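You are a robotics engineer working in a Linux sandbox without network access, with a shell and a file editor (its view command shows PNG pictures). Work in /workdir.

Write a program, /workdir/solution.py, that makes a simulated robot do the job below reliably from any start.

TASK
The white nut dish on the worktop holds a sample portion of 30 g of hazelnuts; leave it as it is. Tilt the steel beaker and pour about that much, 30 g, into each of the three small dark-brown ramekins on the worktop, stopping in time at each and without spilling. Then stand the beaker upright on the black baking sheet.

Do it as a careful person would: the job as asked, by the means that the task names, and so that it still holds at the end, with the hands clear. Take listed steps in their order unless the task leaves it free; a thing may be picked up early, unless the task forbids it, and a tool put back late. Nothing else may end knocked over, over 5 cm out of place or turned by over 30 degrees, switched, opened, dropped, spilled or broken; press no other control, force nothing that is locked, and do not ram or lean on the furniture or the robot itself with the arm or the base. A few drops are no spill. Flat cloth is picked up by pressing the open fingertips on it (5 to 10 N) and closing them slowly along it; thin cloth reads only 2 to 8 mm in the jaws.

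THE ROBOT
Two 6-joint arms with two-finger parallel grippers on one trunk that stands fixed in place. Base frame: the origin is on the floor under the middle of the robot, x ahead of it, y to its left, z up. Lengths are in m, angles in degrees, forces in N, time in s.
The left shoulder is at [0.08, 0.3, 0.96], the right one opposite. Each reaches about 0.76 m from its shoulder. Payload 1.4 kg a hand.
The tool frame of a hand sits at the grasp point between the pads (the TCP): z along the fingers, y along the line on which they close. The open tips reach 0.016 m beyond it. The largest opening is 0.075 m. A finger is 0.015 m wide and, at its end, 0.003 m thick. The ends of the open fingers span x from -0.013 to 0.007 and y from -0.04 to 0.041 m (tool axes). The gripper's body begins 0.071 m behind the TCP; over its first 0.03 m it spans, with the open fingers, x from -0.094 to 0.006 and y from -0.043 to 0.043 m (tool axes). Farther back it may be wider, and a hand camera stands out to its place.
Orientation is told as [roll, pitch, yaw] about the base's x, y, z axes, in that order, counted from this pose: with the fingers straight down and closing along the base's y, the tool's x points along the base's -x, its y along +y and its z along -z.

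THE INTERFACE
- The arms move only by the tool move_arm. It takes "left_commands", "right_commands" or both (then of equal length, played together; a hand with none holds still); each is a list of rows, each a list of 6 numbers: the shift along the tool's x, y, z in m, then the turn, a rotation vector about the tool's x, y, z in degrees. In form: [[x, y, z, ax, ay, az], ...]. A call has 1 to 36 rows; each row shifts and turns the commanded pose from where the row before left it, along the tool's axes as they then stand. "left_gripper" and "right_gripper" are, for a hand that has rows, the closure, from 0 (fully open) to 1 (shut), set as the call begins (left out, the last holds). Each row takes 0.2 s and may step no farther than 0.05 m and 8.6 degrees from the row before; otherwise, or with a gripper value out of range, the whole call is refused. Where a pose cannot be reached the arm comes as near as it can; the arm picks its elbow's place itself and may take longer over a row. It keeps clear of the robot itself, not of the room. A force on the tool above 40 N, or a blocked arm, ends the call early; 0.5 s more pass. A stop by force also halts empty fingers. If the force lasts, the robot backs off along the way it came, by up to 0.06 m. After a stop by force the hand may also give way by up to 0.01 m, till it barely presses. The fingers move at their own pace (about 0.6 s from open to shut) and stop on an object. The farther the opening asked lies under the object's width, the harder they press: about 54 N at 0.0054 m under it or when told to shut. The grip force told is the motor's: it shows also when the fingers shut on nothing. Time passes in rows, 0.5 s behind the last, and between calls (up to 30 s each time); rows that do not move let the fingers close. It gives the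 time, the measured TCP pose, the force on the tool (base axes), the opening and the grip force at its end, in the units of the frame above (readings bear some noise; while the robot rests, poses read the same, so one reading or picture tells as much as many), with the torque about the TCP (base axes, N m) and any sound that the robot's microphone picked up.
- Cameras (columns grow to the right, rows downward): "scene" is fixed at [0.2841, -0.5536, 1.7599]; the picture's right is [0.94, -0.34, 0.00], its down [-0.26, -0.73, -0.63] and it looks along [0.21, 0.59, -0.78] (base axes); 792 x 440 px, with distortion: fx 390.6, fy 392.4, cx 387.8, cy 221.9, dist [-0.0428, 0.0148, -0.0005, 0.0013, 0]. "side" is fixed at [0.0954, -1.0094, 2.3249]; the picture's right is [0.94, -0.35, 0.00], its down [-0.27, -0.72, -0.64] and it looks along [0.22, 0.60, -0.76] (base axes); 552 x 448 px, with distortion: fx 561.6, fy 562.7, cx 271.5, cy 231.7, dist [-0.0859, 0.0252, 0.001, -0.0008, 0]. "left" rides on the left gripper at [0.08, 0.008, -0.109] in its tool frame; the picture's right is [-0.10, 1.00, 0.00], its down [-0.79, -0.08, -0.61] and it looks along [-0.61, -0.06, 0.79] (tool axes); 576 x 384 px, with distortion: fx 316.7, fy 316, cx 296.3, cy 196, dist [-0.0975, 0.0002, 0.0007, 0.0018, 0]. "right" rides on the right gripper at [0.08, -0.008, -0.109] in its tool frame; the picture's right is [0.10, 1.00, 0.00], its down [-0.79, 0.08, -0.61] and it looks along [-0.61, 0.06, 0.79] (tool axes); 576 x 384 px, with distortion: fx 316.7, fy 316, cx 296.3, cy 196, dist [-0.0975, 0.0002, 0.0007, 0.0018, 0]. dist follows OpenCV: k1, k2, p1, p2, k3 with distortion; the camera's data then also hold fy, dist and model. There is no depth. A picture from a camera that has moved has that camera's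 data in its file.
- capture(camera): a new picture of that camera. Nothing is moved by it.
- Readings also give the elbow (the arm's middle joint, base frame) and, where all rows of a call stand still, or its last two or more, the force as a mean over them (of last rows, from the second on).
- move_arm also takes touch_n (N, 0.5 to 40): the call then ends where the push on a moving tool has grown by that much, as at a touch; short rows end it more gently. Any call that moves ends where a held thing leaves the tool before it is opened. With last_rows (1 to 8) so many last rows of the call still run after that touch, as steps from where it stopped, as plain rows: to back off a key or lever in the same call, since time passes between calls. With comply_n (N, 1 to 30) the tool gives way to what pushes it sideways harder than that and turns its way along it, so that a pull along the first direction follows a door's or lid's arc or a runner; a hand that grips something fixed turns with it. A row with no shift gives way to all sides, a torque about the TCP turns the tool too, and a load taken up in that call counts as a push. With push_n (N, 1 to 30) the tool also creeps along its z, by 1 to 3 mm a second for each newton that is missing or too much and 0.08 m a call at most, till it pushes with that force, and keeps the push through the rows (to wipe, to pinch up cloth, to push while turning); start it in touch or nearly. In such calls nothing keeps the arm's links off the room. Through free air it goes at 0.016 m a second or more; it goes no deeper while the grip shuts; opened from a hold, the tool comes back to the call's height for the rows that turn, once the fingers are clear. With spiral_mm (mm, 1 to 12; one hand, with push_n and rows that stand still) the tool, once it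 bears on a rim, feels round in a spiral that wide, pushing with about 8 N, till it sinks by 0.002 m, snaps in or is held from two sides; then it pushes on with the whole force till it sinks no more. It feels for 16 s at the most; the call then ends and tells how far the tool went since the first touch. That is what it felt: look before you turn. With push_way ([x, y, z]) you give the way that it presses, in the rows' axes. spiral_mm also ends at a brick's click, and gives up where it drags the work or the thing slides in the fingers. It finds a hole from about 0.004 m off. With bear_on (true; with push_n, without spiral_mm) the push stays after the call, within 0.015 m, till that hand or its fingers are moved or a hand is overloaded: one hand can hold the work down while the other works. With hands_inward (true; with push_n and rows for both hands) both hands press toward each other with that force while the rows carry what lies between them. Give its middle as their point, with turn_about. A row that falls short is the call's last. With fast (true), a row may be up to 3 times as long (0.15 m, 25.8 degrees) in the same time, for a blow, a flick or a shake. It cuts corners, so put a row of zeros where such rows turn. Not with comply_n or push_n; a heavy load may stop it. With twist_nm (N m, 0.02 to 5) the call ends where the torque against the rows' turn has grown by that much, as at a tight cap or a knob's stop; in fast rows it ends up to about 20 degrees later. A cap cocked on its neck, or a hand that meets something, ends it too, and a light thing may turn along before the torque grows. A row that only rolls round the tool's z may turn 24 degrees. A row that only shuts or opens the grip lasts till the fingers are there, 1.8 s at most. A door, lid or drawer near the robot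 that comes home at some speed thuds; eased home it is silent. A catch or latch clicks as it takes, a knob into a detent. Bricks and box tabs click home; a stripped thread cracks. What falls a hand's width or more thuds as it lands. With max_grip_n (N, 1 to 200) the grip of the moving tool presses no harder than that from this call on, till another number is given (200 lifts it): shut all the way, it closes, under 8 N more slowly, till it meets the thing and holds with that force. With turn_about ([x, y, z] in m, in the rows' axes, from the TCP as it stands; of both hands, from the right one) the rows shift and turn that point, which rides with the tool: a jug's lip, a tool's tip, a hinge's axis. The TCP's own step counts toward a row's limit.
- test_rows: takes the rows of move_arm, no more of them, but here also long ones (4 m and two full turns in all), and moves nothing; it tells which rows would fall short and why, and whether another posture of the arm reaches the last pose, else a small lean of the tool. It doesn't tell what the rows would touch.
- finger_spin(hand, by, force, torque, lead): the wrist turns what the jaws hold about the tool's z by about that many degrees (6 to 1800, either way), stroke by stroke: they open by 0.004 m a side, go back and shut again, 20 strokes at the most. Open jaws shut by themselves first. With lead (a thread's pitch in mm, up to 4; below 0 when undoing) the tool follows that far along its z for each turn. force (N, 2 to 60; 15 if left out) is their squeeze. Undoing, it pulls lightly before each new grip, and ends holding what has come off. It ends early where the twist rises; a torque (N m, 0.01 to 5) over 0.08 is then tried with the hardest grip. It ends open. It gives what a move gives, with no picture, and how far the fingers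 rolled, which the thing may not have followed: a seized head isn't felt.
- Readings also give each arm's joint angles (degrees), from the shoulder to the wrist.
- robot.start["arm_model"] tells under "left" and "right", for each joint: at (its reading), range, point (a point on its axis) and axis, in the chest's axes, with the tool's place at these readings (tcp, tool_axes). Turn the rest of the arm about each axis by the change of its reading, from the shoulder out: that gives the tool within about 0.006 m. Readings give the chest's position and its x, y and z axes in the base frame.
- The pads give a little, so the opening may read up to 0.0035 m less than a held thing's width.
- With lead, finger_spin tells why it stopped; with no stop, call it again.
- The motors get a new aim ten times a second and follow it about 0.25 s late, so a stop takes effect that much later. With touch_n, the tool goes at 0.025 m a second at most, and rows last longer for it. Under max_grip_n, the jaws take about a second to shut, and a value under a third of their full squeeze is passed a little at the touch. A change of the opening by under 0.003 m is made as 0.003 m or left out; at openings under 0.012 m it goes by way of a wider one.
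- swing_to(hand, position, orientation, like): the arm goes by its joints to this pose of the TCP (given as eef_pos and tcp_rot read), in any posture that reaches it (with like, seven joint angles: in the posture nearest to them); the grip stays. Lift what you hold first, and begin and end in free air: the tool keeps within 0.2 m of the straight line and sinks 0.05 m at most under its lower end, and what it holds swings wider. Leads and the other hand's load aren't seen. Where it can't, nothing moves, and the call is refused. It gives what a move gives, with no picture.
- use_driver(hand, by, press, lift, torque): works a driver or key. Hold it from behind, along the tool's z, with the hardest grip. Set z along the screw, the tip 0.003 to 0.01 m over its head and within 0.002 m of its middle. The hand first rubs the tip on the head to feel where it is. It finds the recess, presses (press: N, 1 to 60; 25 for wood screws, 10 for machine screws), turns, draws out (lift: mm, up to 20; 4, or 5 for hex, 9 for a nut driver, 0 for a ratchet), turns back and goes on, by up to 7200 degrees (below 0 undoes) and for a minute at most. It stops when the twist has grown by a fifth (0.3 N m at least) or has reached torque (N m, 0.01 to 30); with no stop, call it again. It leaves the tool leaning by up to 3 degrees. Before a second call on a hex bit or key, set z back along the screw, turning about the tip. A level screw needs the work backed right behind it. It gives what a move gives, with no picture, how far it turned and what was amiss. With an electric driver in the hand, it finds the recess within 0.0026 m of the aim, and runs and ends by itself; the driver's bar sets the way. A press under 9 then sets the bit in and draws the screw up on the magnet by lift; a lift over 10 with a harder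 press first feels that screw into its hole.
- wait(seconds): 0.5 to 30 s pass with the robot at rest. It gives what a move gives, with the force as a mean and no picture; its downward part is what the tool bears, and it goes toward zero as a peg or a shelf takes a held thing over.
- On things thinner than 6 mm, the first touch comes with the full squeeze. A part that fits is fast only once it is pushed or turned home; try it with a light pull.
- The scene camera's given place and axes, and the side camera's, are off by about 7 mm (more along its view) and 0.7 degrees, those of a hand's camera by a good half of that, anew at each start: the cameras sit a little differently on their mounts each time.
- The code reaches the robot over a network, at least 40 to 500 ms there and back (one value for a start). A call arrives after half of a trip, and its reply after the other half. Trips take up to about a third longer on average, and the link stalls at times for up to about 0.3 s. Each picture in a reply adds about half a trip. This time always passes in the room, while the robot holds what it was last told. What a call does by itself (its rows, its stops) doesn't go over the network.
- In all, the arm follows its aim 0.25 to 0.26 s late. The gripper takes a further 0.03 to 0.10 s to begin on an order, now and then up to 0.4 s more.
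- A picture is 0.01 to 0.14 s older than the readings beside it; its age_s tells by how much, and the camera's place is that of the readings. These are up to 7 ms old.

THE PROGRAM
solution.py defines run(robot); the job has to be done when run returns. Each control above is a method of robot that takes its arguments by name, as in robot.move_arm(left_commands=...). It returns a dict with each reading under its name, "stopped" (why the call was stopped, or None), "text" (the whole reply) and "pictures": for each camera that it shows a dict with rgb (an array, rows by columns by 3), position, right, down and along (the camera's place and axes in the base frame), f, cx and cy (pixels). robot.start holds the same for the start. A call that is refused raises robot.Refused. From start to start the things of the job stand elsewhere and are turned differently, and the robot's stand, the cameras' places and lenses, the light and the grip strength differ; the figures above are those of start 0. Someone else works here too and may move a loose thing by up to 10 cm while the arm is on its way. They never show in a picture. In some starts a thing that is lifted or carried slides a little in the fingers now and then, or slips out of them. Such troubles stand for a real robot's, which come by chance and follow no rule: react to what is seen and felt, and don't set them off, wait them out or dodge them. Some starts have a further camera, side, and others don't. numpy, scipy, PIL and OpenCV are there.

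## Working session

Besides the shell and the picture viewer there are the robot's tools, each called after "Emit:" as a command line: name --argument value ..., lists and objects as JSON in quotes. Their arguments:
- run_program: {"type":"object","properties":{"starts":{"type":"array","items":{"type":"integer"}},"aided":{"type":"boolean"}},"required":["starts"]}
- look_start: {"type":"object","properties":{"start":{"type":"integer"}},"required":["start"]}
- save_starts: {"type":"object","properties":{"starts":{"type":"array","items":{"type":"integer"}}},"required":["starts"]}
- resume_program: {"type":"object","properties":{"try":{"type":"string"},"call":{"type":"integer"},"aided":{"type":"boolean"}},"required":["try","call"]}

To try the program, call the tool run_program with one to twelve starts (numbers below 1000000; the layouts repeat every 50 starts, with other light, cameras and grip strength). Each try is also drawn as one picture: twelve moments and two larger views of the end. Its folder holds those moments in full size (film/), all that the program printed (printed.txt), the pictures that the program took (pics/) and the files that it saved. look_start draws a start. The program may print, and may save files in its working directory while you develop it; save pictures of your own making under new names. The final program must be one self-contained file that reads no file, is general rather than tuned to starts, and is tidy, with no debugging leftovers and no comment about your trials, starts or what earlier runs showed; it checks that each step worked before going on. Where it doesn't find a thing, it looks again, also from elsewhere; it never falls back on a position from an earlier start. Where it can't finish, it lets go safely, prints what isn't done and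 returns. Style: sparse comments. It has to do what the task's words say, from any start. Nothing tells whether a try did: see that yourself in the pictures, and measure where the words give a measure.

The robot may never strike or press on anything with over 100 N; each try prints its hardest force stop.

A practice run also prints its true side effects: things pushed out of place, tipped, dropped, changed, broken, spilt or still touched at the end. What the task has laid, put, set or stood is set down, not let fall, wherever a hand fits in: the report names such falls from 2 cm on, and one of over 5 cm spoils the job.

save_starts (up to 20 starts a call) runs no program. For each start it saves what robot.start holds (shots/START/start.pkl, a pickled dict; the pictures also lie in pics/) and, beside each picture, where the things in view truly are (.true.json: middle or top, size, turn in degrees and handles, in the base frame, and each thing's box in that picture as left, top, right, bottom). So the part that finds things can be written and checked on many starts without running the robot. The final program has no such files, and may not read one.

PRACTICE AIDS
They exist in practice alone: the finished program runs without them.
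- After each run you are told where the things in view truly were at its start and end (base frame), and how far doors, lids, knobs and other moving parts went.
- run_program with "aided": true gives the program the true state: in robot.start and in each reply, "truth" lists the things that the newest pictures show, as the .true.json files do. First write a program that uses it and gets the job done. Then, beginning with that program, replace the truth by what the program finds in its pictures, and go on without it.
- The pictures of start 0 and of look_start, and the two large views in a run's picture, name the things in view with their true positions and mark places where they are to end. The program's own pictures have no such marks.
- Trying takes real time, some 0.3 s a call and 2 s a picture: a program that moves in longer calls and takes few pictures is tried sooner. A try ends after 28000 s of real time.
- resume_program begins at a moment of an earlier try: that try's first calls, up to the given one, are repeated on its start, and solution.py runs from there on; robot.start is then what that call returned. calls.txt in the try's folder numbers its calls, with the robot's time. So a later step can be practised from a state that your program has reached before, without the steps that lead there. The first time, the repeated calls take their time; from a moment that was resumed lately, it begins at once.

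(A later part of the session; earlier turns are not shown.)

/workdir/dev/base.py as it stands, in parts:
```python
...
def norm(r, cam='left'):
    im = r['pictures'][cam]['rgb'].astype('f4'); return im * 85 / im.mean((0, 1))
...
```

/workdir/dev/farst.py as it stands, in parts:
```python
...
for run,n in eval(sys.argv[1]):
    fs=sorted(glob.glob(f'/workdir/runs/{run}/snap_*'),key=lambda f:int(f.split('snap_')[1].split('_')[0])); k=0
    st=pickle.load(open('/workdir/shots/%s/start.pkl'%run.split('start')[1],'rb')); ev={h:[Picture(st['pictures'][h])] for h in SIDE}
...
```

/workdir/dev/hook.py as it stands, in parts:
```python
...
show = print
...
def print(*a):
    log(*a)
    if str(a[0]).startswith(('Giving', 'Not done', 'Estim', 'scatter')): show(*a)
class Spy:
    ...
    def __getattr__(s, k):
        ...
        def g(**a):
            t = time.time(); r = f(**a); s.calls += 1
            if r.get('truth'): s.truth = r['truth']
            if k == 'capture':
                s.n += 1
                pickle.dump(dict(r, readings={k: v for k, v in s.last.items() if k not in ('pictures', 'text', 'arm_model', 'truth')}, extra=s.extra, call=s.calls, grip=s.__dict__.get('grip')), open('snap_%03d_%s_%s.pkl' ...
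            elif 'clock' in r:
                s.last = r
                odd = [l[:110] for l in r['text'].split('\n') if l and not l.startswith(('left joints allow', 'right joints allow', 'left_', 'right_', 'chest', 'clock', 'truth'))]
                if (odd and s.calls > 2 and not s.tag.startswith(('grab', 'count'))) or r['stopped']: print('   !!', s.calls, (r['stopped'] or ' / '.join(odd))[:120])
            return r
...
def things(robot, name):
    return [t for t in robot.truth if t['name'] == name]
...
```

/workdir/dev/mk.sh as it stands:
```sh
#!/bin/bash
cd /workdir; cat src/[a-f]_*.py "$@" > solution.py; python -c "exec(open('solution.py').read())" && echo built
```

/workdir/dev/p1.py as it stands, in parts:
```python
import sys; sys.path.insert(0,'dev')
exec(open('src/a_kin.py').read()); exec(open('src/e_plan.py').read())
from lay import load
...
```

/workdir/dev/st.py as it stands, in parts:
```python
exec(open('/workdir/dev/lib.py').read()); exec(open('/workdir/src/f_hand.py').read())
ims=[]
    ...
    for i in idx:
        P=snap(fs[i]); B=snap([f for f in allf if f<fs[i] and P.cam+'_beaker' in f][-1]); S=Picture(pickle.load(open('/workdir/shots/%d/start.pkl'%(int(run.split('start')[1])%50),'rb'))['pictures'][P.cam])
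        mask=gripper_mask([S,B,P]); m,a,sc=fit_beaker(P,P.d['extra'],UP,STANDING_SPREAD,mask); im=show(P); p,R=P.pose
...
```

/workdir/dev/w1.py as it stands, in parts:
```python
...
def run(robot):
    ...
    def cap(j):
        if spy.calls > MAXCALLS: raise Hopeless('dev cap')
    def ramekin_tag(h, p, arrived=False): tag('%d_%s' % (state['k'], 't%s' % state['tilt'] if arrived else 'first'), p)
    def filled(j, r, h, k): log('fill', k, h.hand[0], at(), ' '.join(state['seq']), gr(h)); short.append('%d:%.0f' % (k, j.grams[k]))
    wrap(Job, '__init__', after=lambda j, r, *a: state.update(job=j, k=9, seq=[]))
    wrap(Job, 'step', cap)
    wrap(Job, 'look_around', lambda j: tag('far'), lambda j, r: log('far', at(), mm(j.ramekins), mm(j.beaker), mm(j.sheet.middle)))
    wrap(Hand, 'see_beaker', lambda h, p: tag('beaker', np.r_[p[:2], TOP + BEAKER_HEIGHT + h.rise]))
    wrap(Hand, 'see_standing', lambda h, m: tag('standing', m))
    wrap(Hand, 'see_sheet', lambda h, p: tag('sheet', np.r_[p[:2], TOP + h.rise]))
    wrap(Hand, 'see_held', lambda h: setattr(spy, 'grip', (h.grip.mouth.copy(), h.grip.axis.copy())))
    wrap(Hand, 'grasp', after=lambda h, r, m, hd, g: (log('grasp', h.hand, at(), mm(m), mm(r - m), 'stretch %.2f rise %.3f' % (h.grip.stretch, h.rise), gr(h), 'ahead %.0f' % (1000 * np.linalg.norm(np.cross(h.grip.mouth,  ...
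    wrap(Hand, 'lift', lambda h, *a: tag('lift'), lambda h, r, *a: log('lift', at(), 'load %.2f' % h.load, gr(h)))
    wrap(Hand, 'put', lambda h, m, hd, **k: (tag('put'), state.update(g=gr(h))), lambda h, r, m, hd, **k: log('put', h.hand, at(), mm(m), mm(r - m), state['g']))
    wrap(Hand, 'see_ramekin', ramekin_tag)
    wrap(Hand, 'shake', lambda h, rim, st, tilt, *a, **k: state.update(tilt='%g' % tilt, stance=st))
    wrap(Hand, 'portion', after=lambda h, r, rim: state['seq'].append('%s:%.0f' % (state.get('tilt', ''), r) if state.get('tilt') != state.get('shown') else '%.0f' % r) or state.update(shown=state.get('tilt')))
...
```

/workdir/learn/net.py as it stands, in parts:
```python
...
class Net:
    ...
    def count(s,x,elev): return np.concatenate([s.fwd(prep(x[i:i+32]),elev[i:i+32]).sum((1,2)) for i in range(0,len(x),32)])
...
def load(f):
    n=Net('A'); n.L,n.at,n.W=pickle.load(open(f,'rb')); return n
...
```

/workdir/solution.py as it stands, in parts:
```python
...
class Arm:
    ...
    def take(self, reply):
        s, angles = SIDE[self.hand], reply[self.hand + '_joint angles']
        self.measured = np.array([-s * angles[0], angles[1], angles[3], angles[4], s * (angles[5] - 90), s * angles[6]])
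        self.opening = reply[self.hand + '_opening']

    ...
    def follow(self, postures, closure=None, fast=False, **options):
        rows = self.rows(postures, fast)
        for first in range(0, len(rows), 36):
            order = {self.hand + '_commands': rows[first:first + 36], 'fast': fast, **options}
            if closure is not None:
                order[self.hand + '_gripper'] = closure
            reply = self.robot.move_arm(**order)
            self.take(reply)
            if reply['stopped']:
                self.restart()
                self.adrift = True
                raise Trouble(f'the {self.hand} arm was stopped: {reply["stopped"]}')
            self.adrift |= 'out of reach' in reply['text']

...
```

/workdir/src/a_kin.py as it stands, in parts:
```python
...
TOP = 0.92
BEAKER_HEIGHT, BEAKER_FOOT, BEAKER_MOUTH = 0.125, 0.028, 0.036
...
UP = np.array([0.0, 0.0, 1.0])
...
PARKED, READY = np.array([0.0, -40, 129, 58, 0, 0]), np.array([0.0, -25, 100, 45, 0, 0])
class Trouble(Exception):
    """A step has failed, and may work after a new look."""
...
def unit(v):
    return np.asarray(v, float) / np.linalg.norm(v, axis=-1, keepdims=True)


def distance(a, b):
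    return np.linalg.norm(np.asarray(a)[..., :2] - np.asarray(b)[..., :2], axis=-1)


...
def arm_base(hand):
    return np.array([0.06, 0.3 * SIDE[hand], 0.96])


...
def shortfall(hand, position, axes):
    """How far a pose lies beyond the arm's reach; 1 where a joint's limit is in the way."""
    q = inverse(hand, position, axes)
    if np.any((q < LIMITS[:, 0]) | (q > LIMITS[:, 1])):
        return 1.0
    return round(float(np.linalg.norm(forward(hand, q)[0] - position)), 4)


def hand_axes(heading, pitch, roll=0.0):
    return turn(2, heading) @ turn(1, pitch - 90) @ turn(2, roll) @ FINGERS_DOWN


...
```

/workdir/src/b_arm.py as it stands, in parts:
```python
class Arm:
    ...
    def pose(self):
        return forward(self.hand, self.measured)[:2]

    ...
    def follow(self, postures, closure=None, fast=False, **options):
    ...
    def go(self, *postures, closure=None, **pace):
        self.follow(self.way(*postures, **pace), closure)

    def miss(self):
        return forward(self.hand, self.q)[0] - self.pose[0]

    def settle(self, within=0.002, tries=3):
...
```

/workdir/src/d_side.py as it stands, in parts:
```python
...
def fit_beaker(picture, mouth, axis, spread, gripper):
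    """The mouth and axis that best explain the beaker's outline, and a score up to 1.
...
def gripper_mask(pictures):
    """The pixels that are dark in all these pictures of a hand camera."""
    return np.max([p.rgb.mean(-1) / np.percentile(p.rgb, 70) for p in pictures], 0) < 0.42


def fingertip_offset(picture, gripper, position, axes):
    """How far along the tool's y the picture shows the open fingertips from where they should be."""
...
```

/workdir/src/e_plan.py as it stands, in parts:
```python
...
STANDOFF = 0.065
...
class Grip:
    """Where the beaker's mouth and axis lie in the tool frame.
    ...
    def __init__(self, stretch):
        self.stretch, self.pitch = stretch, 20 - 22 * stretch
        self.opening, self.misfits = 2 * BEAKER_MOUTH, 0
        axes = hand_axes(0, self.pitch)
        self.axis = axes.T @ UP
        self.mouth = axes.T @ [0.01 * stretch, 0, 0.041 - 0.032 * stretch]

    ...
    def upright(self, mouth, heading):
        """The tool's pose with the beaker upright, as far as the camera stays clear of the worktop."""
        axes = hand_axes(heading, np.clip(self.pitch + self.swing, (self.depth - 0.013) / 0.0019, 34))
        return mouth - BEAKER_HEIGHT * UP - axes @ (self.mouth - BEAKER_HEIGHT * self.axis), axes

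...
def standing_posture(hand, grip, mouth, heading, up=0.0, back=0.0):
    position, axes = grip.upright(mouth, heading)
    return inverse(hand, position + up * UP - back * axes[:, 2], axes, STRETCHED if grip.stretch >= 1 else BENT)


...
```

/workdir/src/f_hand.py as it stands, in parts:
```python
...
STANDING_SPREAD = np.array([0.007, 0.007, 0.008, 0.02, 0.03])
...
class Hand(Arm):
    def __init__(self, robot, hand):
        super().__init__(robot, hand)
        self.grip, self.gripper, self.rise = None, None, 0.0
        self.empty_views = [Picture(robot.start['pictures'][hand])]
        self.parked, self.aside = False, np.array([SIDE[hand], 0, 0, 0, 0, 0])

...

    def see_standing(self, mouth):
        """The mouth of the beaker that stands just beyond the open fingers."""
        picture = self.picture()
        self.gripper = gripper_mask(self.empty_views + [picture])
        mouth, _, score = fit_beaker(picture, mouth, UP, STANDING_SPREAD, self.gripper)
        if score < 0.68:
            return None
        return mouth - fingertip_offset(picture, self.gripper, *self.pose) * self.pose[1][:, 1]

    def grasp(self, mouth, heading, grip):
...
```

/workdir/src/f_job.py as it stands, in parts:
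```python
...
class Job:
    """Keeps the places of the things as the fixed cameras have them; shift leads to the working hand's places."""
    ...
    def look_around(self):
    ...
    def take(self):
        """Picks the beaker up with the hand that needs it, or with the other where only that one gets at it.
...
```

View /workdir/m.png

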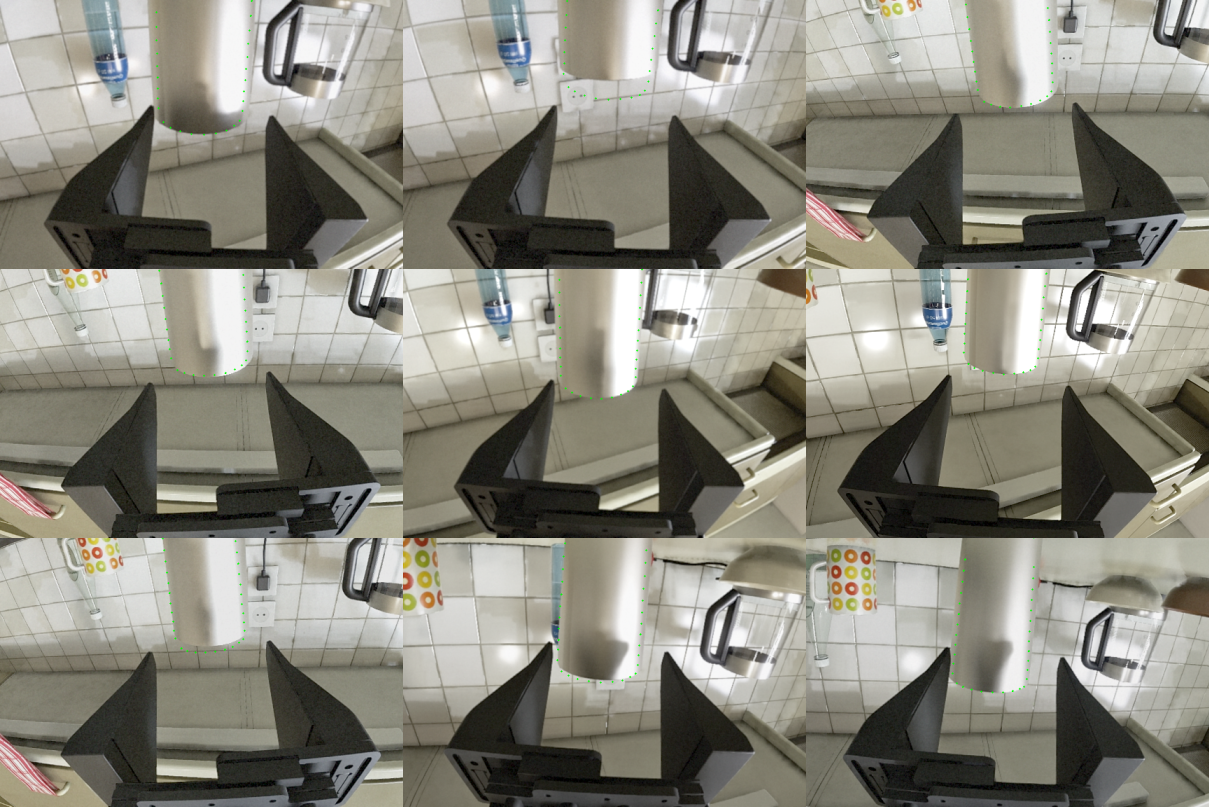

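```bash
cd /workdir && python - <<'E'
def sub(f, a, b, n=1):
    s=open(f).read(); assert s.count(a)>=1, (f,a); open(f,'w').write(s.replace(a,b,n))
P='src/e_plan.py'
sub(P,"""        self.stretch, self.pitch = stretch, 20 - 22 * stretch
""","""        self.stretch, self.pitch, self.first_depth = stretch, 20 - 22 * stretch, 0.041 - 0.032 * min(stretch, 1)
""")
sub(P,"[0.01 * stretch, 0, 0.041 - 0.032 * stretch]","[0.01 * min(stretch, 1), 0, self.first_depth]")
sub(P,"""        axes = hand_axes(heading, np.clip(self.pitch + self.swing, (self.depth - 0.013) / 0.0019, 34))
""","""        least_swing = (self.depth - self.first_depth) / 0.0019 - 5
        axes = hand_axes(heading, min(self.pitch + max(self.swing, least_swing), 34))
""")
H='src/f_hand.py'
sub(H,'''    def see_standing(self, mouth):
        """The mouth of the beaker that stands just beyond the open fingers."""
        picture = self.picture()
        self.gripper = gripper_mask(self.empty_views + [picture])
        mouth, _, score = fit_beaker(picture, mouth, UP, STANDING_SPREAD, self.gripper)
        if score < 0.68:
            return None
        return mouth - fingertip_offset(picture, self.gripper, *self.pose) * self.pose[1][:, 1]
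''','''    def see_standing(self, mouth, between=False):
        """The mouth of the beaker that stands just beyond the open fingers, or between them; or None."""
        picture, (position, axes) = self.picture(), self.pose
        if not between:
            self.gripper = gripper_mask(self.empty_views + [picture])
            self.tips_aside = fingertip_offset(picture, self.gripper, position, axes)
        aside, best, most = self.tips_aside * axes[:, 1], None, 0.63
        for higher in (0, -0.025, 0.025):
            seen, _, score = fit_beaker(picture, mouth + aside + higher * UP, UP, STANDING_SPREAD, self.gripper)
            if score > most + 0.05:
                best, most = seen - aside, score
            if between or most > 0.8:
                break
        return best
''')
sub(H,"self.grip, self.gripper, self.rise = None, None, 0.0","self.grip, self.gripper, self.tips_aside, self.rise = None, None, 0.0, 0.0")
E
cat > dev/x1.py <<'E'
def BEFORE(spy):
    def grasp(self, mouth, heading, grip):
        def before(back, up=0.0): return standing_posture(self.hand, grip, mouth, heading, up, back)
        def look(name, between=True):
            m = self.see_standing(mouth, between); p, R = self.pose; lost = m is None; m = mouth if lost else m; v = m - p; f = unit(R[:, 2] * [1, 1, 0])
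            show('  %s%s ah %.0f lat %.1f dep %.0f | d %.0f z %.0f miss %s F %.0f q3 %.0f' % (name, '?' if lost else '', 1000 * v @ f, 1000 * v @ R[:, 1], 1000 * v[2], 1000 * distance(m, arm_base(self.hand)), 1000 * m[2], str((1000 * self.miss()).round().astype(int).tolist()).replace(' ', ''), np.linalg.norm(spy.last[self.hand + '_contact_force']), self.measured[2]))
            return m
        show(self.hand, 's %.2f' % grip.stretch, 'true d %.0f' % (1000 * distance(things(spy, 'steel beaker')[0]['centre'], arm_base(self.hand))) if things(spy, 'steel beaker') else '')
        self.go(before(0.09, 0.085), before(0.08, 0.03)); self.go(before(STANDOFF), stride=0.015); self.settle()
        mouth = look('65', False)
        while 0 < shortfall(self.hand, *grip.upright(mouth, heading)) < 1 and grip.stretch < 1: grip = Grip(min(grip.stretch + 0.05, 1))
        self.go(before(STANDOFF - 0.01)); self.go(before(0.03), stride=.02); self.settle(0.0015)
        mouth = look('30')
        self.go(before(0.025)); self.settle(0.0015)
        self.go(before(0), stride=0.02); self.settle(0.003, 1)
        mouth = look('s%.2f' % grip.stretch)
        for _ in range(2):
            if grip.stretch < 1: break
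            grip = Grip(grip.stretch + 0.18); self.go(before(0), stride=0.02); self.settle(0.003, 1); mouth = look('s%.2f' % grip.stretch)
        self.rise = mouth[2] - TOP - BEAKER_HEIGHT
        position, axes = self.pose
        self.follow([self.q] * 4, closure=1.0, max_grip_n=20 if grip.stretch > 0.75 else 200)
        show('  closed %.1f F %.0f' % (1000 * self.opening, np.linalg.norm(spy.last[self.hand + '_contact_force'])))
        if not self.holds: raise Trouble('no hold')
        grip.mouth, grip.axis = axes.T @ (mouth - position) * [1, 0, 1], unit(axes.T @ UP * [1, 0, 1])
        self.grip, self.load, grip.opening = grip, 0.27, self.opening
        return mouth
    Hand.grasp = grasp
    def do(self):
        for hand in self.hands:
            hand.go(PARKED + 15 * hand.aside); hand.parked = True
        self.look_around()
        try: self.take()
        except Trouble as t: show('  T', str(t)[:90])
        self.grams[:] = 30; self.on_sheet = True
    Job.do = do
E
sed -i "s/('Giving', 'Not done', 'Estim', 'scatter')/('Giving', 'Not done', 'scatter')/; s/'chest', 'clock', 'truth'))/'chest', 'clock', 'truth', 'stops so far'))/" dev/hook.py
dev/mk.sh dev/hook.py dev/w1.py dev/x1.py
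```

```text
built
```

Emit:
run_program --starts '[13,63,113,18,68,31,81,65]' --aided true

```text
start 13: the program crashed; ended at 21 s after 14 calls; force stops 0; side effects: none; picture: runs/022_start13/film.png
truly, at the start (base frame, m): steel beaker middle [0.8, -0.069, 0.983], turned 2.0 degrees; ramekin middle [0.529, 0.049, 0.941], turned 140.0 degrees; ramekin middle [0.556, 0.206, 0.941], turned -84.0 degrees; ramekin middle [0.707, 0.094, 0.941], turned 0.0 degrees; small baking sheet middle [0.682, -0.356, 0.93], turned 78.0 degrees; food box cupboard drawer middle [0.7, -0.265, 0.793], slid to 0.0 (shut 0.0, open 0.41); bowl cupboard drawer middle [0.699, 0.25, 0.792], slid to 0.0 (shut 0.0, open 0.41)
truly, at the end (base frame, m): steel beaker middle [0.8, -0.069, 0.983], turned 2.0 degrees; ramekin middle [0.529, 0.049, 0.941], turned 140.0 degrees; ramekin middle [0.556, 0.206, 0.941], turned -84.0 degrees; ramekin middle [0.707, 0.094, 0.941], turned 0.0 degrees; small baking sheet middle [0.682, -0.356, 0.93], turned 78.0 degrees; nut dish middle [0.86, 0.08, 0.943], turned 0.0 degrees; tomato middle [1.023, -0.047, 0.944], turned 0.0 degrees; food box cupboard drawer middle [0.7, -0.265, 0.793], slid to 0.0 (shut 0.0, open 0.41); spotted mug middle [0.96, -0.386, 0.974], turned -130.0 degrees; water bottle middle [1.12, -0.155, 1.046], turned -70.0 degrees; switch middle [1.047, 0.16, 0.954], turned to 0.0 degrees (shut 0.0, open 14.0); lid middle [1.12, -0.155, 1.168], turned -70.0 degrees; kettle base cord middle [1.127, 0.048, 0.959]; kettle base plug middle [1.162, -0.03, 1.125], turned -90.0 degrees; bowl cupboard drawer middle [0.699, 0.25, 0.792], slid to 0.0 (shut 0.0, open 0.41); glass kettle middle [1.031, 0.235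, 1.039], turned -78.0 degrees
truly, parts that move: food box cupboard drawer slides from 0 (shut) to 410 (open) mm: 0 at the start, 0 to 0 on the way, 0 at the end; bowl cupboard drawer slides from 0 (shut) to 410 (open) mm: 0 at the start, 0 to 0 on the way, 0 at the end; switch turns from 0 (shut) to 14 (open) degrees: 0 at the start, 0 to 0 on the way, 0 at the end; lid turns from 0 (shut) to 82 (open) degrees: -0 at the start, -0 to -0 on the way, -0 at the end
right s 1.00 true d 775
Traceback (most recent call last):
  File "solution.py", line 1480, in run
    real_run(spy)
    ~~~~~~~~^^^^^
  File "solution.py", line 1137, in run
    job.do()
    ~~~~~~^^
  File "solution.py", line 1515, in do
    try: self.take()
         ~~~~~~~~~^^
  File "solution.py", line 1034, in take
    mouth = hand.grasp(mouth, heading, grip)
  File "solution.py", line 1492, in grasp
    mouth = look('65', False)
  File "solution.py", line 1487, in look
    m = self.see_standing(mouth, between); p, R = self.pose; lost = m is None; m = mouth if lost else m; v = m - p; f = unit(R[:, 2] * [1, 1, 0])
  File "solution.py", line 1452, in g
    if before: before(self, *a, **k)
               ~~~~~~^^^^^^^^^^^^^^^
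TypeError: run.<locals>.<lambda>() takes 2 positional arguments but 3 were given

start 63: the program crashed; ended at 25 s after 20 calls; force stops 0; side effects: none; picture: runs/022_start63/film.png
truly, at the start (base frame, m): steel beaker middle [0.8, -0.069, 0.983], turned 2.0 degrees; ramekin middle [0.529, 0.049, 0.941], turned 140.0 degrees; ramekin middle [0.556, 0.206, 0.941], turned -84.0 degrees; ramekin middle [0.707, 0.094, 0.941], turned 0.0 degrees; small baking sheet middle [0.682, -0.356, 0.93], turned 78.0 degrees; food box cupboard drawer middle [0.7, -0.265, 0.793], slid to 0.0 (shut 0.0, open 0.41); bowl cupboard drawer middle [0.699, 0.25, 0.792], slid to 0.0 (shut 0.0, open 0.41); front right hob knob middle [0.491, 0.66, 0.805], turned to -0.0 degrees (shut 0.0, open 240.0)
truly, at the end (base frame, m): steel beaker middle [0.8, -0.069, 0.983], turned 2.0 degrees; ramekin middle [0.529, 0.049, 0.941], turned 140.0 degrees; ramekin middle [0.556, 0.206, 0.941], turned -84.0 degrees; ramekin middle [0.707, 0.094, 0.941], turned 0.0 degrees; small baking sheet middle [0.682, -0.356, 0.93], turned 78.0 degrees; nut dish middle [0.86, 0.08, 0.943], turned 0.0 degrees; tomato middle [1.023, -0.047, 0.944], turned 0.0 degrees; food box cupboard drawer middle [0.7, -0.265, 0.793], slid to 0.0 (shut 0.0, open 0.41); spotted mug middle [0.96, -0.386, 0.974], turned -130.0 degrees; water bottle middle [1.12, -0.155, 1.046], turned -70.0 degrees; switch middle [1.047, 0.16, 0.954], turned to 0.0 degrees (shut 0.0, open 14.0); lid middle [1.12, -0.155, 1.168], turned -70.0 degrees; kettle base cord middle [1.127, 0.048, 0.959]; kettle base plug middle [1.162, -0.03, 1.125], turned -90.0 degrees; bowl cupboard drawer middle [0.699, 0.25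, 0.792], slid to 0.0 (shut 0.0, open 0.41); glass kettle middle [1.031, 0.235, 1.039], turned -78.0 degrees
truly, parts that move: food box cupboard drawer slides from 0 (shut) to 410 (open) mm: 0 at the start, 0 to 0 on the way, 0 at the end; bowl cupboard drawer slides from 0 (shut) to 410 (open) mm: 0 at the start, 0 to 0 on the way, 0 at the end; front right hob knob turns from 0 (shut) to 240 (open) degrees: -0 at the start, -0 to -0 on the way, -0 at the end; switch turns from 0 (shut) to 14 (open) degrees: 0 at the start, 0 to 0 on the way, 0 at the end; lid turns from 0 (shut) to 82 (open) degrees: -0 at the start, -0 to -0 on the way, -0 at the end
right s 1.00 true d 775
Traceback (most recent call last):
  File "solution.py", line 1480, in run
    real_run(spy)
    ~~~~~~~~^^^^^
  File "solution.py", line 1137, in run
    job.do()
    ~~~~~~^^
  File "solution.py", line 1515, in do
    try: self.take()
         ~~~~~~~~~^^
  File "solution.py", line 1034, in take
    mouth = hand.grasp(mouth, heading, grip)
  File "solution.py", line 1492, in grasp
    mouth = look('65', False)
  File "solution.py", line 1487, in look
    m = self.see_standing(mouth, between); p, R = self.pose; lost = m is None; m = mouth if lost else m; v = m - p; f = unit(R[:, 2] * [1, 1, 0])
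  File "solution.py", line 1452, in g
    if before: before(self, *a, **k)
               ~~~~~~^^^^^^^^^^^^^^^
TypeError: run.<locals>.<lambda>() takes 2 positional arguments but 3 were given

start 113: the program crashed; ended at 21 s after 15 calls; force stops 0; side effects: none; picture: runs/022_start113/film.png
truly, at the start (base frame, m): steel beaker middle [0.8, -0.069, 0.983], turned 2.0 degrees; ramekin middle [0.529, 0.049, 0.941], turned 140.0 degrees; ramekin middle [0.556, 0.206, 0.941], turned -84.0 degrees; ramekin middle [0.707, 0.094, 0.941], turned 0.0 degrees; small baking sheet middle [0.682, -0.356, 0.93], turned 78.0 degrees; food box cupboard drawer middle [0.7, -0.265, 0.793], slid to 0.0 (shut 0.0, open 0.41); bowl cupboard drawer middle [0.699, 0.25, 0.792], slid to 0.0 (shut 0.0, open 0.41)
truly, at the end (base frame, m): steel beaker middle [0.8, -0.069, 0.983], turned 2.0 degrees; ramekin middle [0.529, 0.049, 0.941], turned 140.0 degrees; ramekin middle [0.556, 0.206, 0.941], turned -84.0 degrees; ramekin middle [0.707, 0.094, 0.941], turned 0.0 degrees; small baking sheet middle [0.682, -0.356, 0.93], turned 78.0 degrees; nut dish middle [0.86, 0.08, 0.943], turned 0.0 degrees; tomato middle [1.023, -0.047, 0.944], turned 0.0 degrees; food box cupboard drawer middle [0.7, -0.265, 0.793], slid to 0.0 (shut 0.0, open 0.41); water bottle middle [1.12, -0.155, 1.046], turned -70.0 degrees; spotted mug middle [0.96, -0.386, 0.974], turned -130.0 degrees; switch middle [1.047, 0.16, 0.954], turned to 0.0 degrees (shut 0.0, open 14.0); lid middle [1.12, -0.155, 1.168], turned -70.0 degrees; bowl cupboard drawer middle [0.699, 0.25, 0.792], slid to 0.0 (shut 0.0, open 0.41); glass kettle middle [1.031, 0.235, 1.039], turned -78.0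 degrees; lid middle [1.027, 0.26, 1.138], turned to -0.0 degrees (shut 0.0, open 82.0)
truly, parts that move: food box cupboard drawer slides from 0 (shut) to 410 (open) mm: 0 at the start, 0 to 0 on the way, 0 at the end; bowl cupboard drawer slides from 0 (shut) to 410 (open) mm: 0 at the start, 0 to 0 on the way, 0 at the end; switch turns from 0 (shut) to 14 (open) degrees: 0 at the start, 0 to 0 on the way, 0 at the end; lid turns from 0 (shut) to 82 (open) degrees: -0 at the start, -0 to -0 on the way, -0 at the end; lid turns from 0 (shut) to 82 (open) degrees: -0 at the start, -0 to -0 on the way, -0 at the end
right s 1.00 true d 775
Traceback (most recent call last):
  File "solution.py", line 1480, in run
    real_run(spy)
    ~~~~~~~~^^^^^
  File "solution.py", line 1137, in run
    job.do()
    ~~~~~~^^
  File "solution.py", line 1515, in do
    try: self.take()
         ~~~~~~~~~^^
  File "solution.py", line 1034, in take
    mouth = hand.grasp(mouth, heading, grip)
  File "solution.py", line 1492, in grasp
    mouth = look('65', False)
  File "solution.py", line 1487, in look
    m = self.see_standing(mouth, between); p, R = self.pose; lost = m is None; m = mouth if lost else m; v = m - p; f = unit(R[:, 2] * [1, 1, 0])
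  File "solution.py", line 1452, in g
    if before: before(self, *a, **k)
               ~~~~~~^^^^^^^^^^^^^^^
TypeError: run.<locals>.<lambda>() takes 2 positional arguments but 3 were given

start 18: the program crashed; ended at 21 s after 12 calls; force stops 0; side effects: none; picture: runs/022_start18/film.png
truly, at the start (base frame, m): steel beaker middle [0.753, 0.019, 0.983], turned 111.0 degrees; ramekin middle [0.585, 0.121, 0.941], turned -81.0 degrees; ramekin middle [0.595, 0.264, 0.941], turned 83.0 degrees; ramekin middle [0.773, 0.181, 0.941], turned 5.0 degrees; small baking sheet middle [0.709, -0.198, 0.93], turned 167.0 degrees; bowl cupboard drawer middle [0.749, 0.4, 0.792], slid to 0.0 (shut 0.0, open 0.41); food box cupboard drawer middle [0.75, -0.115, 0.793], slid to 0.0 (shut 0.0, open 0.41)
truly, at the end (base frame, m): steel beaker middle [0.753, 0.019, 0.983], turned 111.0 degrees; ramekin middle [0.585, 0.121, 0.941], turned -81.0 degrees; ramekin middle [0.595, 0.264, 0.941], turned 83.0 degrees; ramekin middle [0.773, 0.181, 0.941], turned 5.0 degrees; small baking sheet middle [0.709, -0.198, 0.93], turned 167.0 degrees; food box cupboard drawer middle [0.75, -0.115, 0.793], slid to 0.0 (shut 0.0, open 0.41); nut dish middle [0.91, 0.23, 0.943], turned 0.0 degrees; tomato middle [1.073, 0.103, 0.944], turned 0.0 degrees; spotted mug middle [1.01, -0.236, 0.974], turned -130.0 degrees
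truly, parts that move: bowl cupboard drawer slides from 0 (shut) to 410 (open) mm: 0 at the start, 0 to 0 on the way, 0 at the end; food box cupboard drawer slides from 0 (shut) to 410 (open) mm: 0 at the start, 0 to 0 on the way, 0 at the end
left s 1.00 true d 748
Traceback (most recent call last):
  File "solution.py", line 1480, in run
    real_run(spy)
    ~~~~~~~~^^^^^
  File "solution.py", line 1137, in run
    job.do()
    ~~~~~~^^
  File "solution.py", line 1515, in do
    try: self.take()
         ~~~~~~~~~^^
  File "solution.py", line 1034, in take
    mouth = hand.grasp(mouth, heading, grip)
  File "solution.py", line 1492, in grasp
    mouth = look('65', False)
  File "solution.py", line 1487, in look
    m = self.see_standing(mouth, between); p, R = self.pose; lost = m is None; m = mouth if lost else m; v = m - p; f = unit(R[:, 2] * [1, 1, 0])
  File "solution.py", line 1452, in g
    if before: before(self, *a, **k)
               ~~~~~~^^^^^^^^^^^^^^^
TypeError: run.<locals>.<lambda>() takes 2 positional arguments but 3 were given

start 68: the program crashed; ended at 19 s after 12 calls; force stops 0; side effects: none; picture: runs/022_start68/film.png
truly, at the start (base frame, m): steel beaker middle [0.753, 0.019, 0.983], turned 111.0 degrees; ramekin middle [0.585, 0.121, 0.941], turned -81.0 degrees; ramekin middle [0.595, 0.264, 0.941], turned 83.0 degrees; ramekin middle [0.773, 0.181, 0.941], turned 5.0 degrees; small baking sheet middle [0.709, -0.198, 0.93], turned 167.0 degrees; bowl cupboard drawer middle [0.749, 0.4, 0.792], slid to 0.0 (shut 0.0, open 0.41); food box cupboard drawer middle [0.75, -0.115, 0.793], slid to 0.0 (shut 0.0, open 0.41)
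truly, at the end (base frame, m): steel beaker middle [0.753, 0.019, 0.983], turned 111.0 degrees; ramekin middle [0.585, 0.121, 0.941], turned -81.0 degrees; ramekin middle [0.595, 0.264, 0.941], turned 83.0 degrees; ramekin middle [0.773, 0.181, 0.941], turned 5.0 degrees; small baking sheet middle [0.709, -0.198, 0.93], turned 167.0 degrees; food box cupboard drawer middle [0.75, -0.115, 0.793], slid to 0.0 (shut 0.0, open 0.41); nut dish middle [0.91, 0.23, 0.943], turned 0.0 degrees; tomato middle [1.073, 0.103, 0.944], turned 0.0 degrees; spotted mug middle [1.01, -0.236, 0.974], turned -130.0 degrees
truly, parts that move: bowl cupboard drawer slides from 0 (shut) to 410 (open) mm: 0 at the start, 0 to 0 on the way, 0 at the end; food box cupboard drawer slides from 0 (shut) to 410 (open) mm: 0 at the start, 0 to 0 on the way, 0 at the end
left s 0.95 true d 748
Traceback (most recent call last):
  File "solution.py", line 1480, in run
    real_run(spy)
    ~~~~~~~~^^^^^
  File "solution.py", line 1137, in run
    job.do()
    ~~~~~~^^
  File "solution.py", line 1515, in do
    try: self.take()
         ~~~~~~~~~^^
  File "solution.py", line 1034, in take
    mouth = hand.grasp(mouth, heading, grip)
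  File "solution.py", line 1492, in grasp
    mouth = look('65', False)
  File "solution.py", line 1487, in look
    m = self.see_standing(mouth, between); p, R = self.pose; lost = m is None; m = mouth if lost else m; v = m - p; f = unit(R[:, 2] * [1, 1, 0])
  File "solution.py", line 1452, in g
    if before: before(self, *a, **k)
               ~~~~~~^^^^^^^^^^^^^^^
TypeError: run.<locals>.<lambda>() takes 2 positional arguments but 3 were given

start 31: the program crashed; ended at 20 s after 12 calls; force stops 0; side effects: none; picture: runs/022_start31/film.png
truly, at the start (base frame, m): steel beaker middle [0.761, -0.003, 0.983], turned 165.0 degrees; ramekin middle [0.562, 0.078, 0.941], turned 176.0 degrees; ramekin middle [0.583, 0.246, 0.941], turned 104.0 degrees; ramekin middle [0.709, 0.163, 0.941], turned -75.0 degrees; small baking sheet middle [0.664, -0.249, 0.929], turned -52.0 degrees; bowl cupboard drawer middle [0.749, 0.3, 0.792], slid to 0.0 (shut 0.0, open 0.41); food box cupboard drawer middle [0.75, -0.215, 0.793], slid to 0.0 (shut 0.0, open 0.41)
truly, at the end (base frame, m): steel beaker middle [0.761, -0.003, 0.983], turned 165.0 degrees; ramekin middle [0.562, 0.078, 0.941], turned 176.0 degrees; ramekin middle [0.583, 0.246, 0.941], turned 104.0 degrees; ramekin middle [0.709, 0.163, 0.941], turned -75.0 degrees; small baking sheet middle [0.664, -0.249, 0.929], turned -52.0 degrees; nut dish middle [0.91, 0.13, 0.943], turned 0.0 degrees; food box cupboard drawer middle [0.75, -0.215, 0.793], slid to 0.0 (shut 0.0, open 0.41); tomato middle [1.073, 0.003, 0.944], turned 0.0 degrees; bowl cupboard drawer middle [0.749, 0.3, 0.792], slid to 0.0 (shut 0.0, open 0.41); spotted mug middle [1.01, -0.336, 0.974], turned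 -130.0 degrees
truly, parts that move: bowl cupboard drawer slides from 0 (shut) to 410 (open) mm: 0 at the start, 0 to 0 on the way, 0 at the end; food box cupboard drawer slides from 0 (shut) to 410 (open) mm: 0 at the start, 0 to 0 on the way, 0 at the end
right s 1.00 true d 761
Traceback (most recent call last):
  File "solution.py", line 1480, in run
    real_run(spy)
    ~~~~~~~~^^^^^
  File "solution.py", line 1137, in run
    job.do()
    ~~~~~~^^
  File "solution.py", line 1515, in do
    try: self.take()
         ~~~~~~~~~^^
  File "solution.py", line 1034, in take
    mouth = hand.grasp(mouth, heading, grip)
  File "solution.py", line 1492, in grasp
    mouth = look('65', False)
  File "solution.py", line 1487, in look
    m = self.see_standing(mouth, between); p, R = self.pose; lost = m is None; m = mouth if lost else m; v = m - p; f = unit(R[:, 2] * [1, 1, 0])
  File "solution.py", line 1452, in g
    if before: before(self, *a, **k)
               ~~~~~~^^^^^^^^^^^^^^^
TypeError: run.<locals>.<lambda>() takes 2 positional arguments but 3 were given

start 81: the program crashed; ended at 18 s after 12 calls; force stops 0; side effects: none; picture: runs/022_start81/film.png
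truly, at the start (base frame, m): steel beaker middle [0.761, -0.003, 0.983], turned 165.0 degrees; ramekin middle [0.562, 0.078, 0.941], turned 176.0 degrees; ramekin middle [0.583, 0.246, 0.941], turned 104.0 degrees; ramekin middle [0.709, 0.163, 0.941], turned -75.0 degrees; small baking sheet middle [0.664, -0.249, 0.929], turned -52.0 degrees; bowl cupboard drawer middle [0.749, 0.3, 0.792], slid to 0.0 (shut 0.0, open 0.41); food box cupboard drawer middle [0.75, -0.215, 0.793], slid to 0.0 (shut 0.0, open 0.41)
truly, at the end (base frame, m): steel beaker middle [0.761, -0.003, 0.983], turned 165.0 degrees; ramekin middle [0.562, 0.078, 0.941], turned 176.0 degrees; ramekin middle [0.583, 0.246, 0.941], turned 104.0 degrees; ramekin middle [0.709, 0.163, 0.941], turned -75.0 degrees; small baking sheet middle [0.664, -0.249, 0.929], turned -52.0 degrees; nut dish middle [0.91, 0.13, 0.943], turned 0.0 degrees; food box cupboard drawer middle [0.75, -0.215, 0.793], slid to 0.0 (shut 0.0, open 0.41); tomato middle [1.073, 0.003, 0.944], turned 0.0 degrees; bowl cupboard drawer middle [0.749, 0.3, 0.792], slid to 0.0 (shut 0.0, open 0.41); spotted mug middle [1.01, -0.336, 0.974], turned -130.0 degrees
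truly, parts that move: bowl cupboard drawer slides from 0 (shut) to 410 (open) mm: 0 at the start, 0 to 0 on the way, 0 at the end; food box cupboard drawer slides from 0 (shut) to 410 (open) mm: 0 at the start, 0 to 0 on the way, 0 at the end
right s 1.00 true d 761
Traceback (most recent call last):
  File "solution.py", line 1480, in run
    real_run(spy)
    ~~~~~~~~^^^^^
  File "solution.py", line 1137, in run
    job.do()
    ~~~~~~^^
  File "solution.py", line 1515, in do
    try: self.take()
         ~~~~~~~~~^^
  File "solution.py", line 1034, in take
    mouth = hand.grasp(mouth, heading, grip)
  File "solution.py", line 1492, in grasp
    mouth = look('65', False)
  File "solution.py", line 1487, in look
    m = self.see_standing(mouth, between); p, R = self.pose; lost = m is None; m = mouth if lost else m; v = m - p; f = unit(R[:, 2] * [1, 1, 0])
  File "solution.py", line 1452, in g
    if before: before(self, *a, **k)
               ~~~~~~^^^^^^^^^^^^^^^
TypeError: run.<locals>.<lambda>() takes 2 positional arguments but 3 were given

start 65: the program crashed; ended at 15 s after 9 calls; force stops 0; side effects: none; picture: runs/022_start65/film.png
truly, at the start (base frame, m): steel beaker middle [0.776, -0.024, 0.983], turned -143.0 degrees; ramekin middle [0.608, 0.068, 0.941], turned 16.0 degrees; ramekin middle [0.536, 0.295, 0.941], turned 72.0 degrees; ramekin middle [0.73, 0.188, 0.941], turned 176.0 degrees; small baking sheet middle [0.614, -0.254, 0.93], turned 23.0 degrees; bowl cupboard drawer middle [0.699, 0.35, 0.792], slid to 0.0 (shut 0.0, open 0.41); food box cupboard drawer middle [0.7, -0.165, 0.793], slid to 0.0 (shut 0.0, open 0.41)
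truly, at the end (base frame, m): steel beaker middle [0.776, -0.024, 0.983], turned -143.0 degrees; ramekin middle [0.608, 0.068, 0.941], turned 16.0 degrees; ramekin middle [0.536, 0.295, 0.941], turned 72.0 degrees; ramekin middle [0.73, 0.188, 0.941], turned 176.0 degrees; small baking sheet middle [0.614, -0.254, 0.93], turned 23.0 degrees; food box cupboard drawer middle [0.7, -0.165, 0.793], slid to 0.0 (shut 0.0, open 0.41); nut dish middle [0.86, 0.18, 0.943], turned 0.0 degrees; tomato middle [1.023, 0.053, 0.944], turned 0.0 degrees; spotted mug middle [0.96, -0.286, 0.974], turned -130.0 degrees; water bottle middle [1.12, -0.055, 1.046], turned -70.0 degrees; lid middle [1.12, -0.055, 1.168], turned -70.0 degrees
truly, parts that move: bowl cupboard drawer slides from 0 (shut) to 410 (open) mm: 0 at the start, 0 to 0 on the way, 0 at the end; food box cupboard drawer slides from 0 (shut) to 410 (open) mm: 0 at the start, 0 to 0 on the way, 0 at the end
right s 1.00 true d 767
Traceback (most recent call last):
  File "solution.py", line 1480, in run
    real_run(spy)
    ~~~~~~~~^^^^^
  File "solution.py", line 1137, in run
    job.do()
    ~~~~~~^^
  File "solution.py", line 1515, in do
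    try: self.take()
         ~~~~~~~~~^^
  File "solution.py", line 1034, in take
    mouth = hand.grasp(mouth, heading, grip)
  File "solution.py", line 1492, in grasp
    mouth = look('65', False)
  File "solution.py", line 1487, in look
    m = self.see_standing(mouth, between); p, R = self.pose; lost = m is None; m = mouth if lost else m; v = m - p; f = unit(R[:, 2] * [1, 1, 0])
  File "solution.py", line 1452, in g
    if before: before(self, *a, **k)
               ~~~~~~^^^^^^^^^^^^^^^
TypeError: run.<locals>.<lambda>() takes 2 positional arguments but 3 were given
```

```bash
cd /workdir && sed -i "s/lambda h, m: tag('standing', m)/lambda h, m, *a, **k: tag('standing', m)/" dev/w1.py && cat > dev/smoke.py <<'E'
"""runs solution.py against an ideal arm and the pictures of an earlier run, only to catch plain programming errors"""
import sys,os,glob,pickle,numpy as np
run=sys.argv[1]; S={}; exec(open('/workdir/solution.py').read(),S); os.makedirs('/tmp/smoke',exist_ok=True); os.chdir('/tmp/smoke')
for f in glob.glob('*'): os.remove(f)
from scipy.spatial.transform import Rotation
class R:
    class Refused(Exception): pass
    def __init__(s):
        s.start=pickle.load(open('/workdir/shots/%d/start.pkl'%(int(run.split('start')[1])%50),'rb')); s.start['truth']=[]
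        s.fs=sorted(glob.glob(f'/workdir/runs/{run}/snap_*'),key=lambda f:int(f.split('snap_')[1].split('_')[0])); s.st={k:v for k,v in s.start.items() if k not in('pictures','truth')}; s.n=0
        s.pose={h:S['forward'](h,S['Arm'](s,h).measured)[:2] for h in('left','right')}
    def reply(s):
        s.n+=1
        if s.n>int(sys.argv[2]): print('smoke: enough'); os._exit(0)
        for h,(p,A) in s.pose.items():
            q=S['inverse'](h,p,A,5); g=S['SIDE'][h]; s.st[h+'_joint angles']=[-g*q[0],q[1],0,q[2],q[3],90+g*q[4],g*q[5]]
        return dict(s.st,stopped=None,text='',pictures={})
    def move_arm(s,**a):
        for h in s.pose:
            for r in a.get(h+'_commands',[]): p,A=s.pose[h]; s.pose[h]=p+A@r[:3],A@Rotation.from_rotvec(r[3:],degrees=True).as_matrix()
            if h+'_gripper' in a: s.st[h+'_opening']=.0635 if a[h+'_gripper']>.9 else .075
        return s.reply()
    def wait(s,**a): return s.reply()
    def swing_to(s,**a): return s.reply()
    def capture(s,camera):
        s.reply(); f=next((f for f in s.fs if '_%s_'%camera in f),None)
        if f is None: return dict(pictures={camera:s.start['pictures'][camera]})
        s.fs.remove(f); return dict(pictures=pickle.load(open(f,'rb'))['pictures'])
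S['run'](R()); print('smoke: ended')
E
dev/mk.sh dev/hook.py dev/w1.py dev/x1.py; python -u dev/smoke.py 021_start31 60 2>&1 | tail -12
```

```text
built
right s 1.00 
  65 ah 79 lat -7.9 dep 28 | d 779 z 1063 miss [3,-2,-3] F 1 q3 71
  30 ah 26 lat -2.2 dep 3 | d 763 z 1065 miss [3,-3,-9] F 1 q3 48
  s1.00? ah 11 lat -3.4 dep 0 | d 763 z 1065 miss [3,-3,-9] F 1 q3 34
  s1.18 ah 9 lat -7.7 dep 43 | d 763 z 1090 miss [-3,3,8] F 1 q3 39
  s1.36? ah 8 lat -3.0 dep 28 | d 763 z 1090 miss [0,-3,19] F 1 q3 39
  closed 63.5 F 1
  T the beaker is not seen standing where it was put
 c47 t0 real 6
smoke: ended
```

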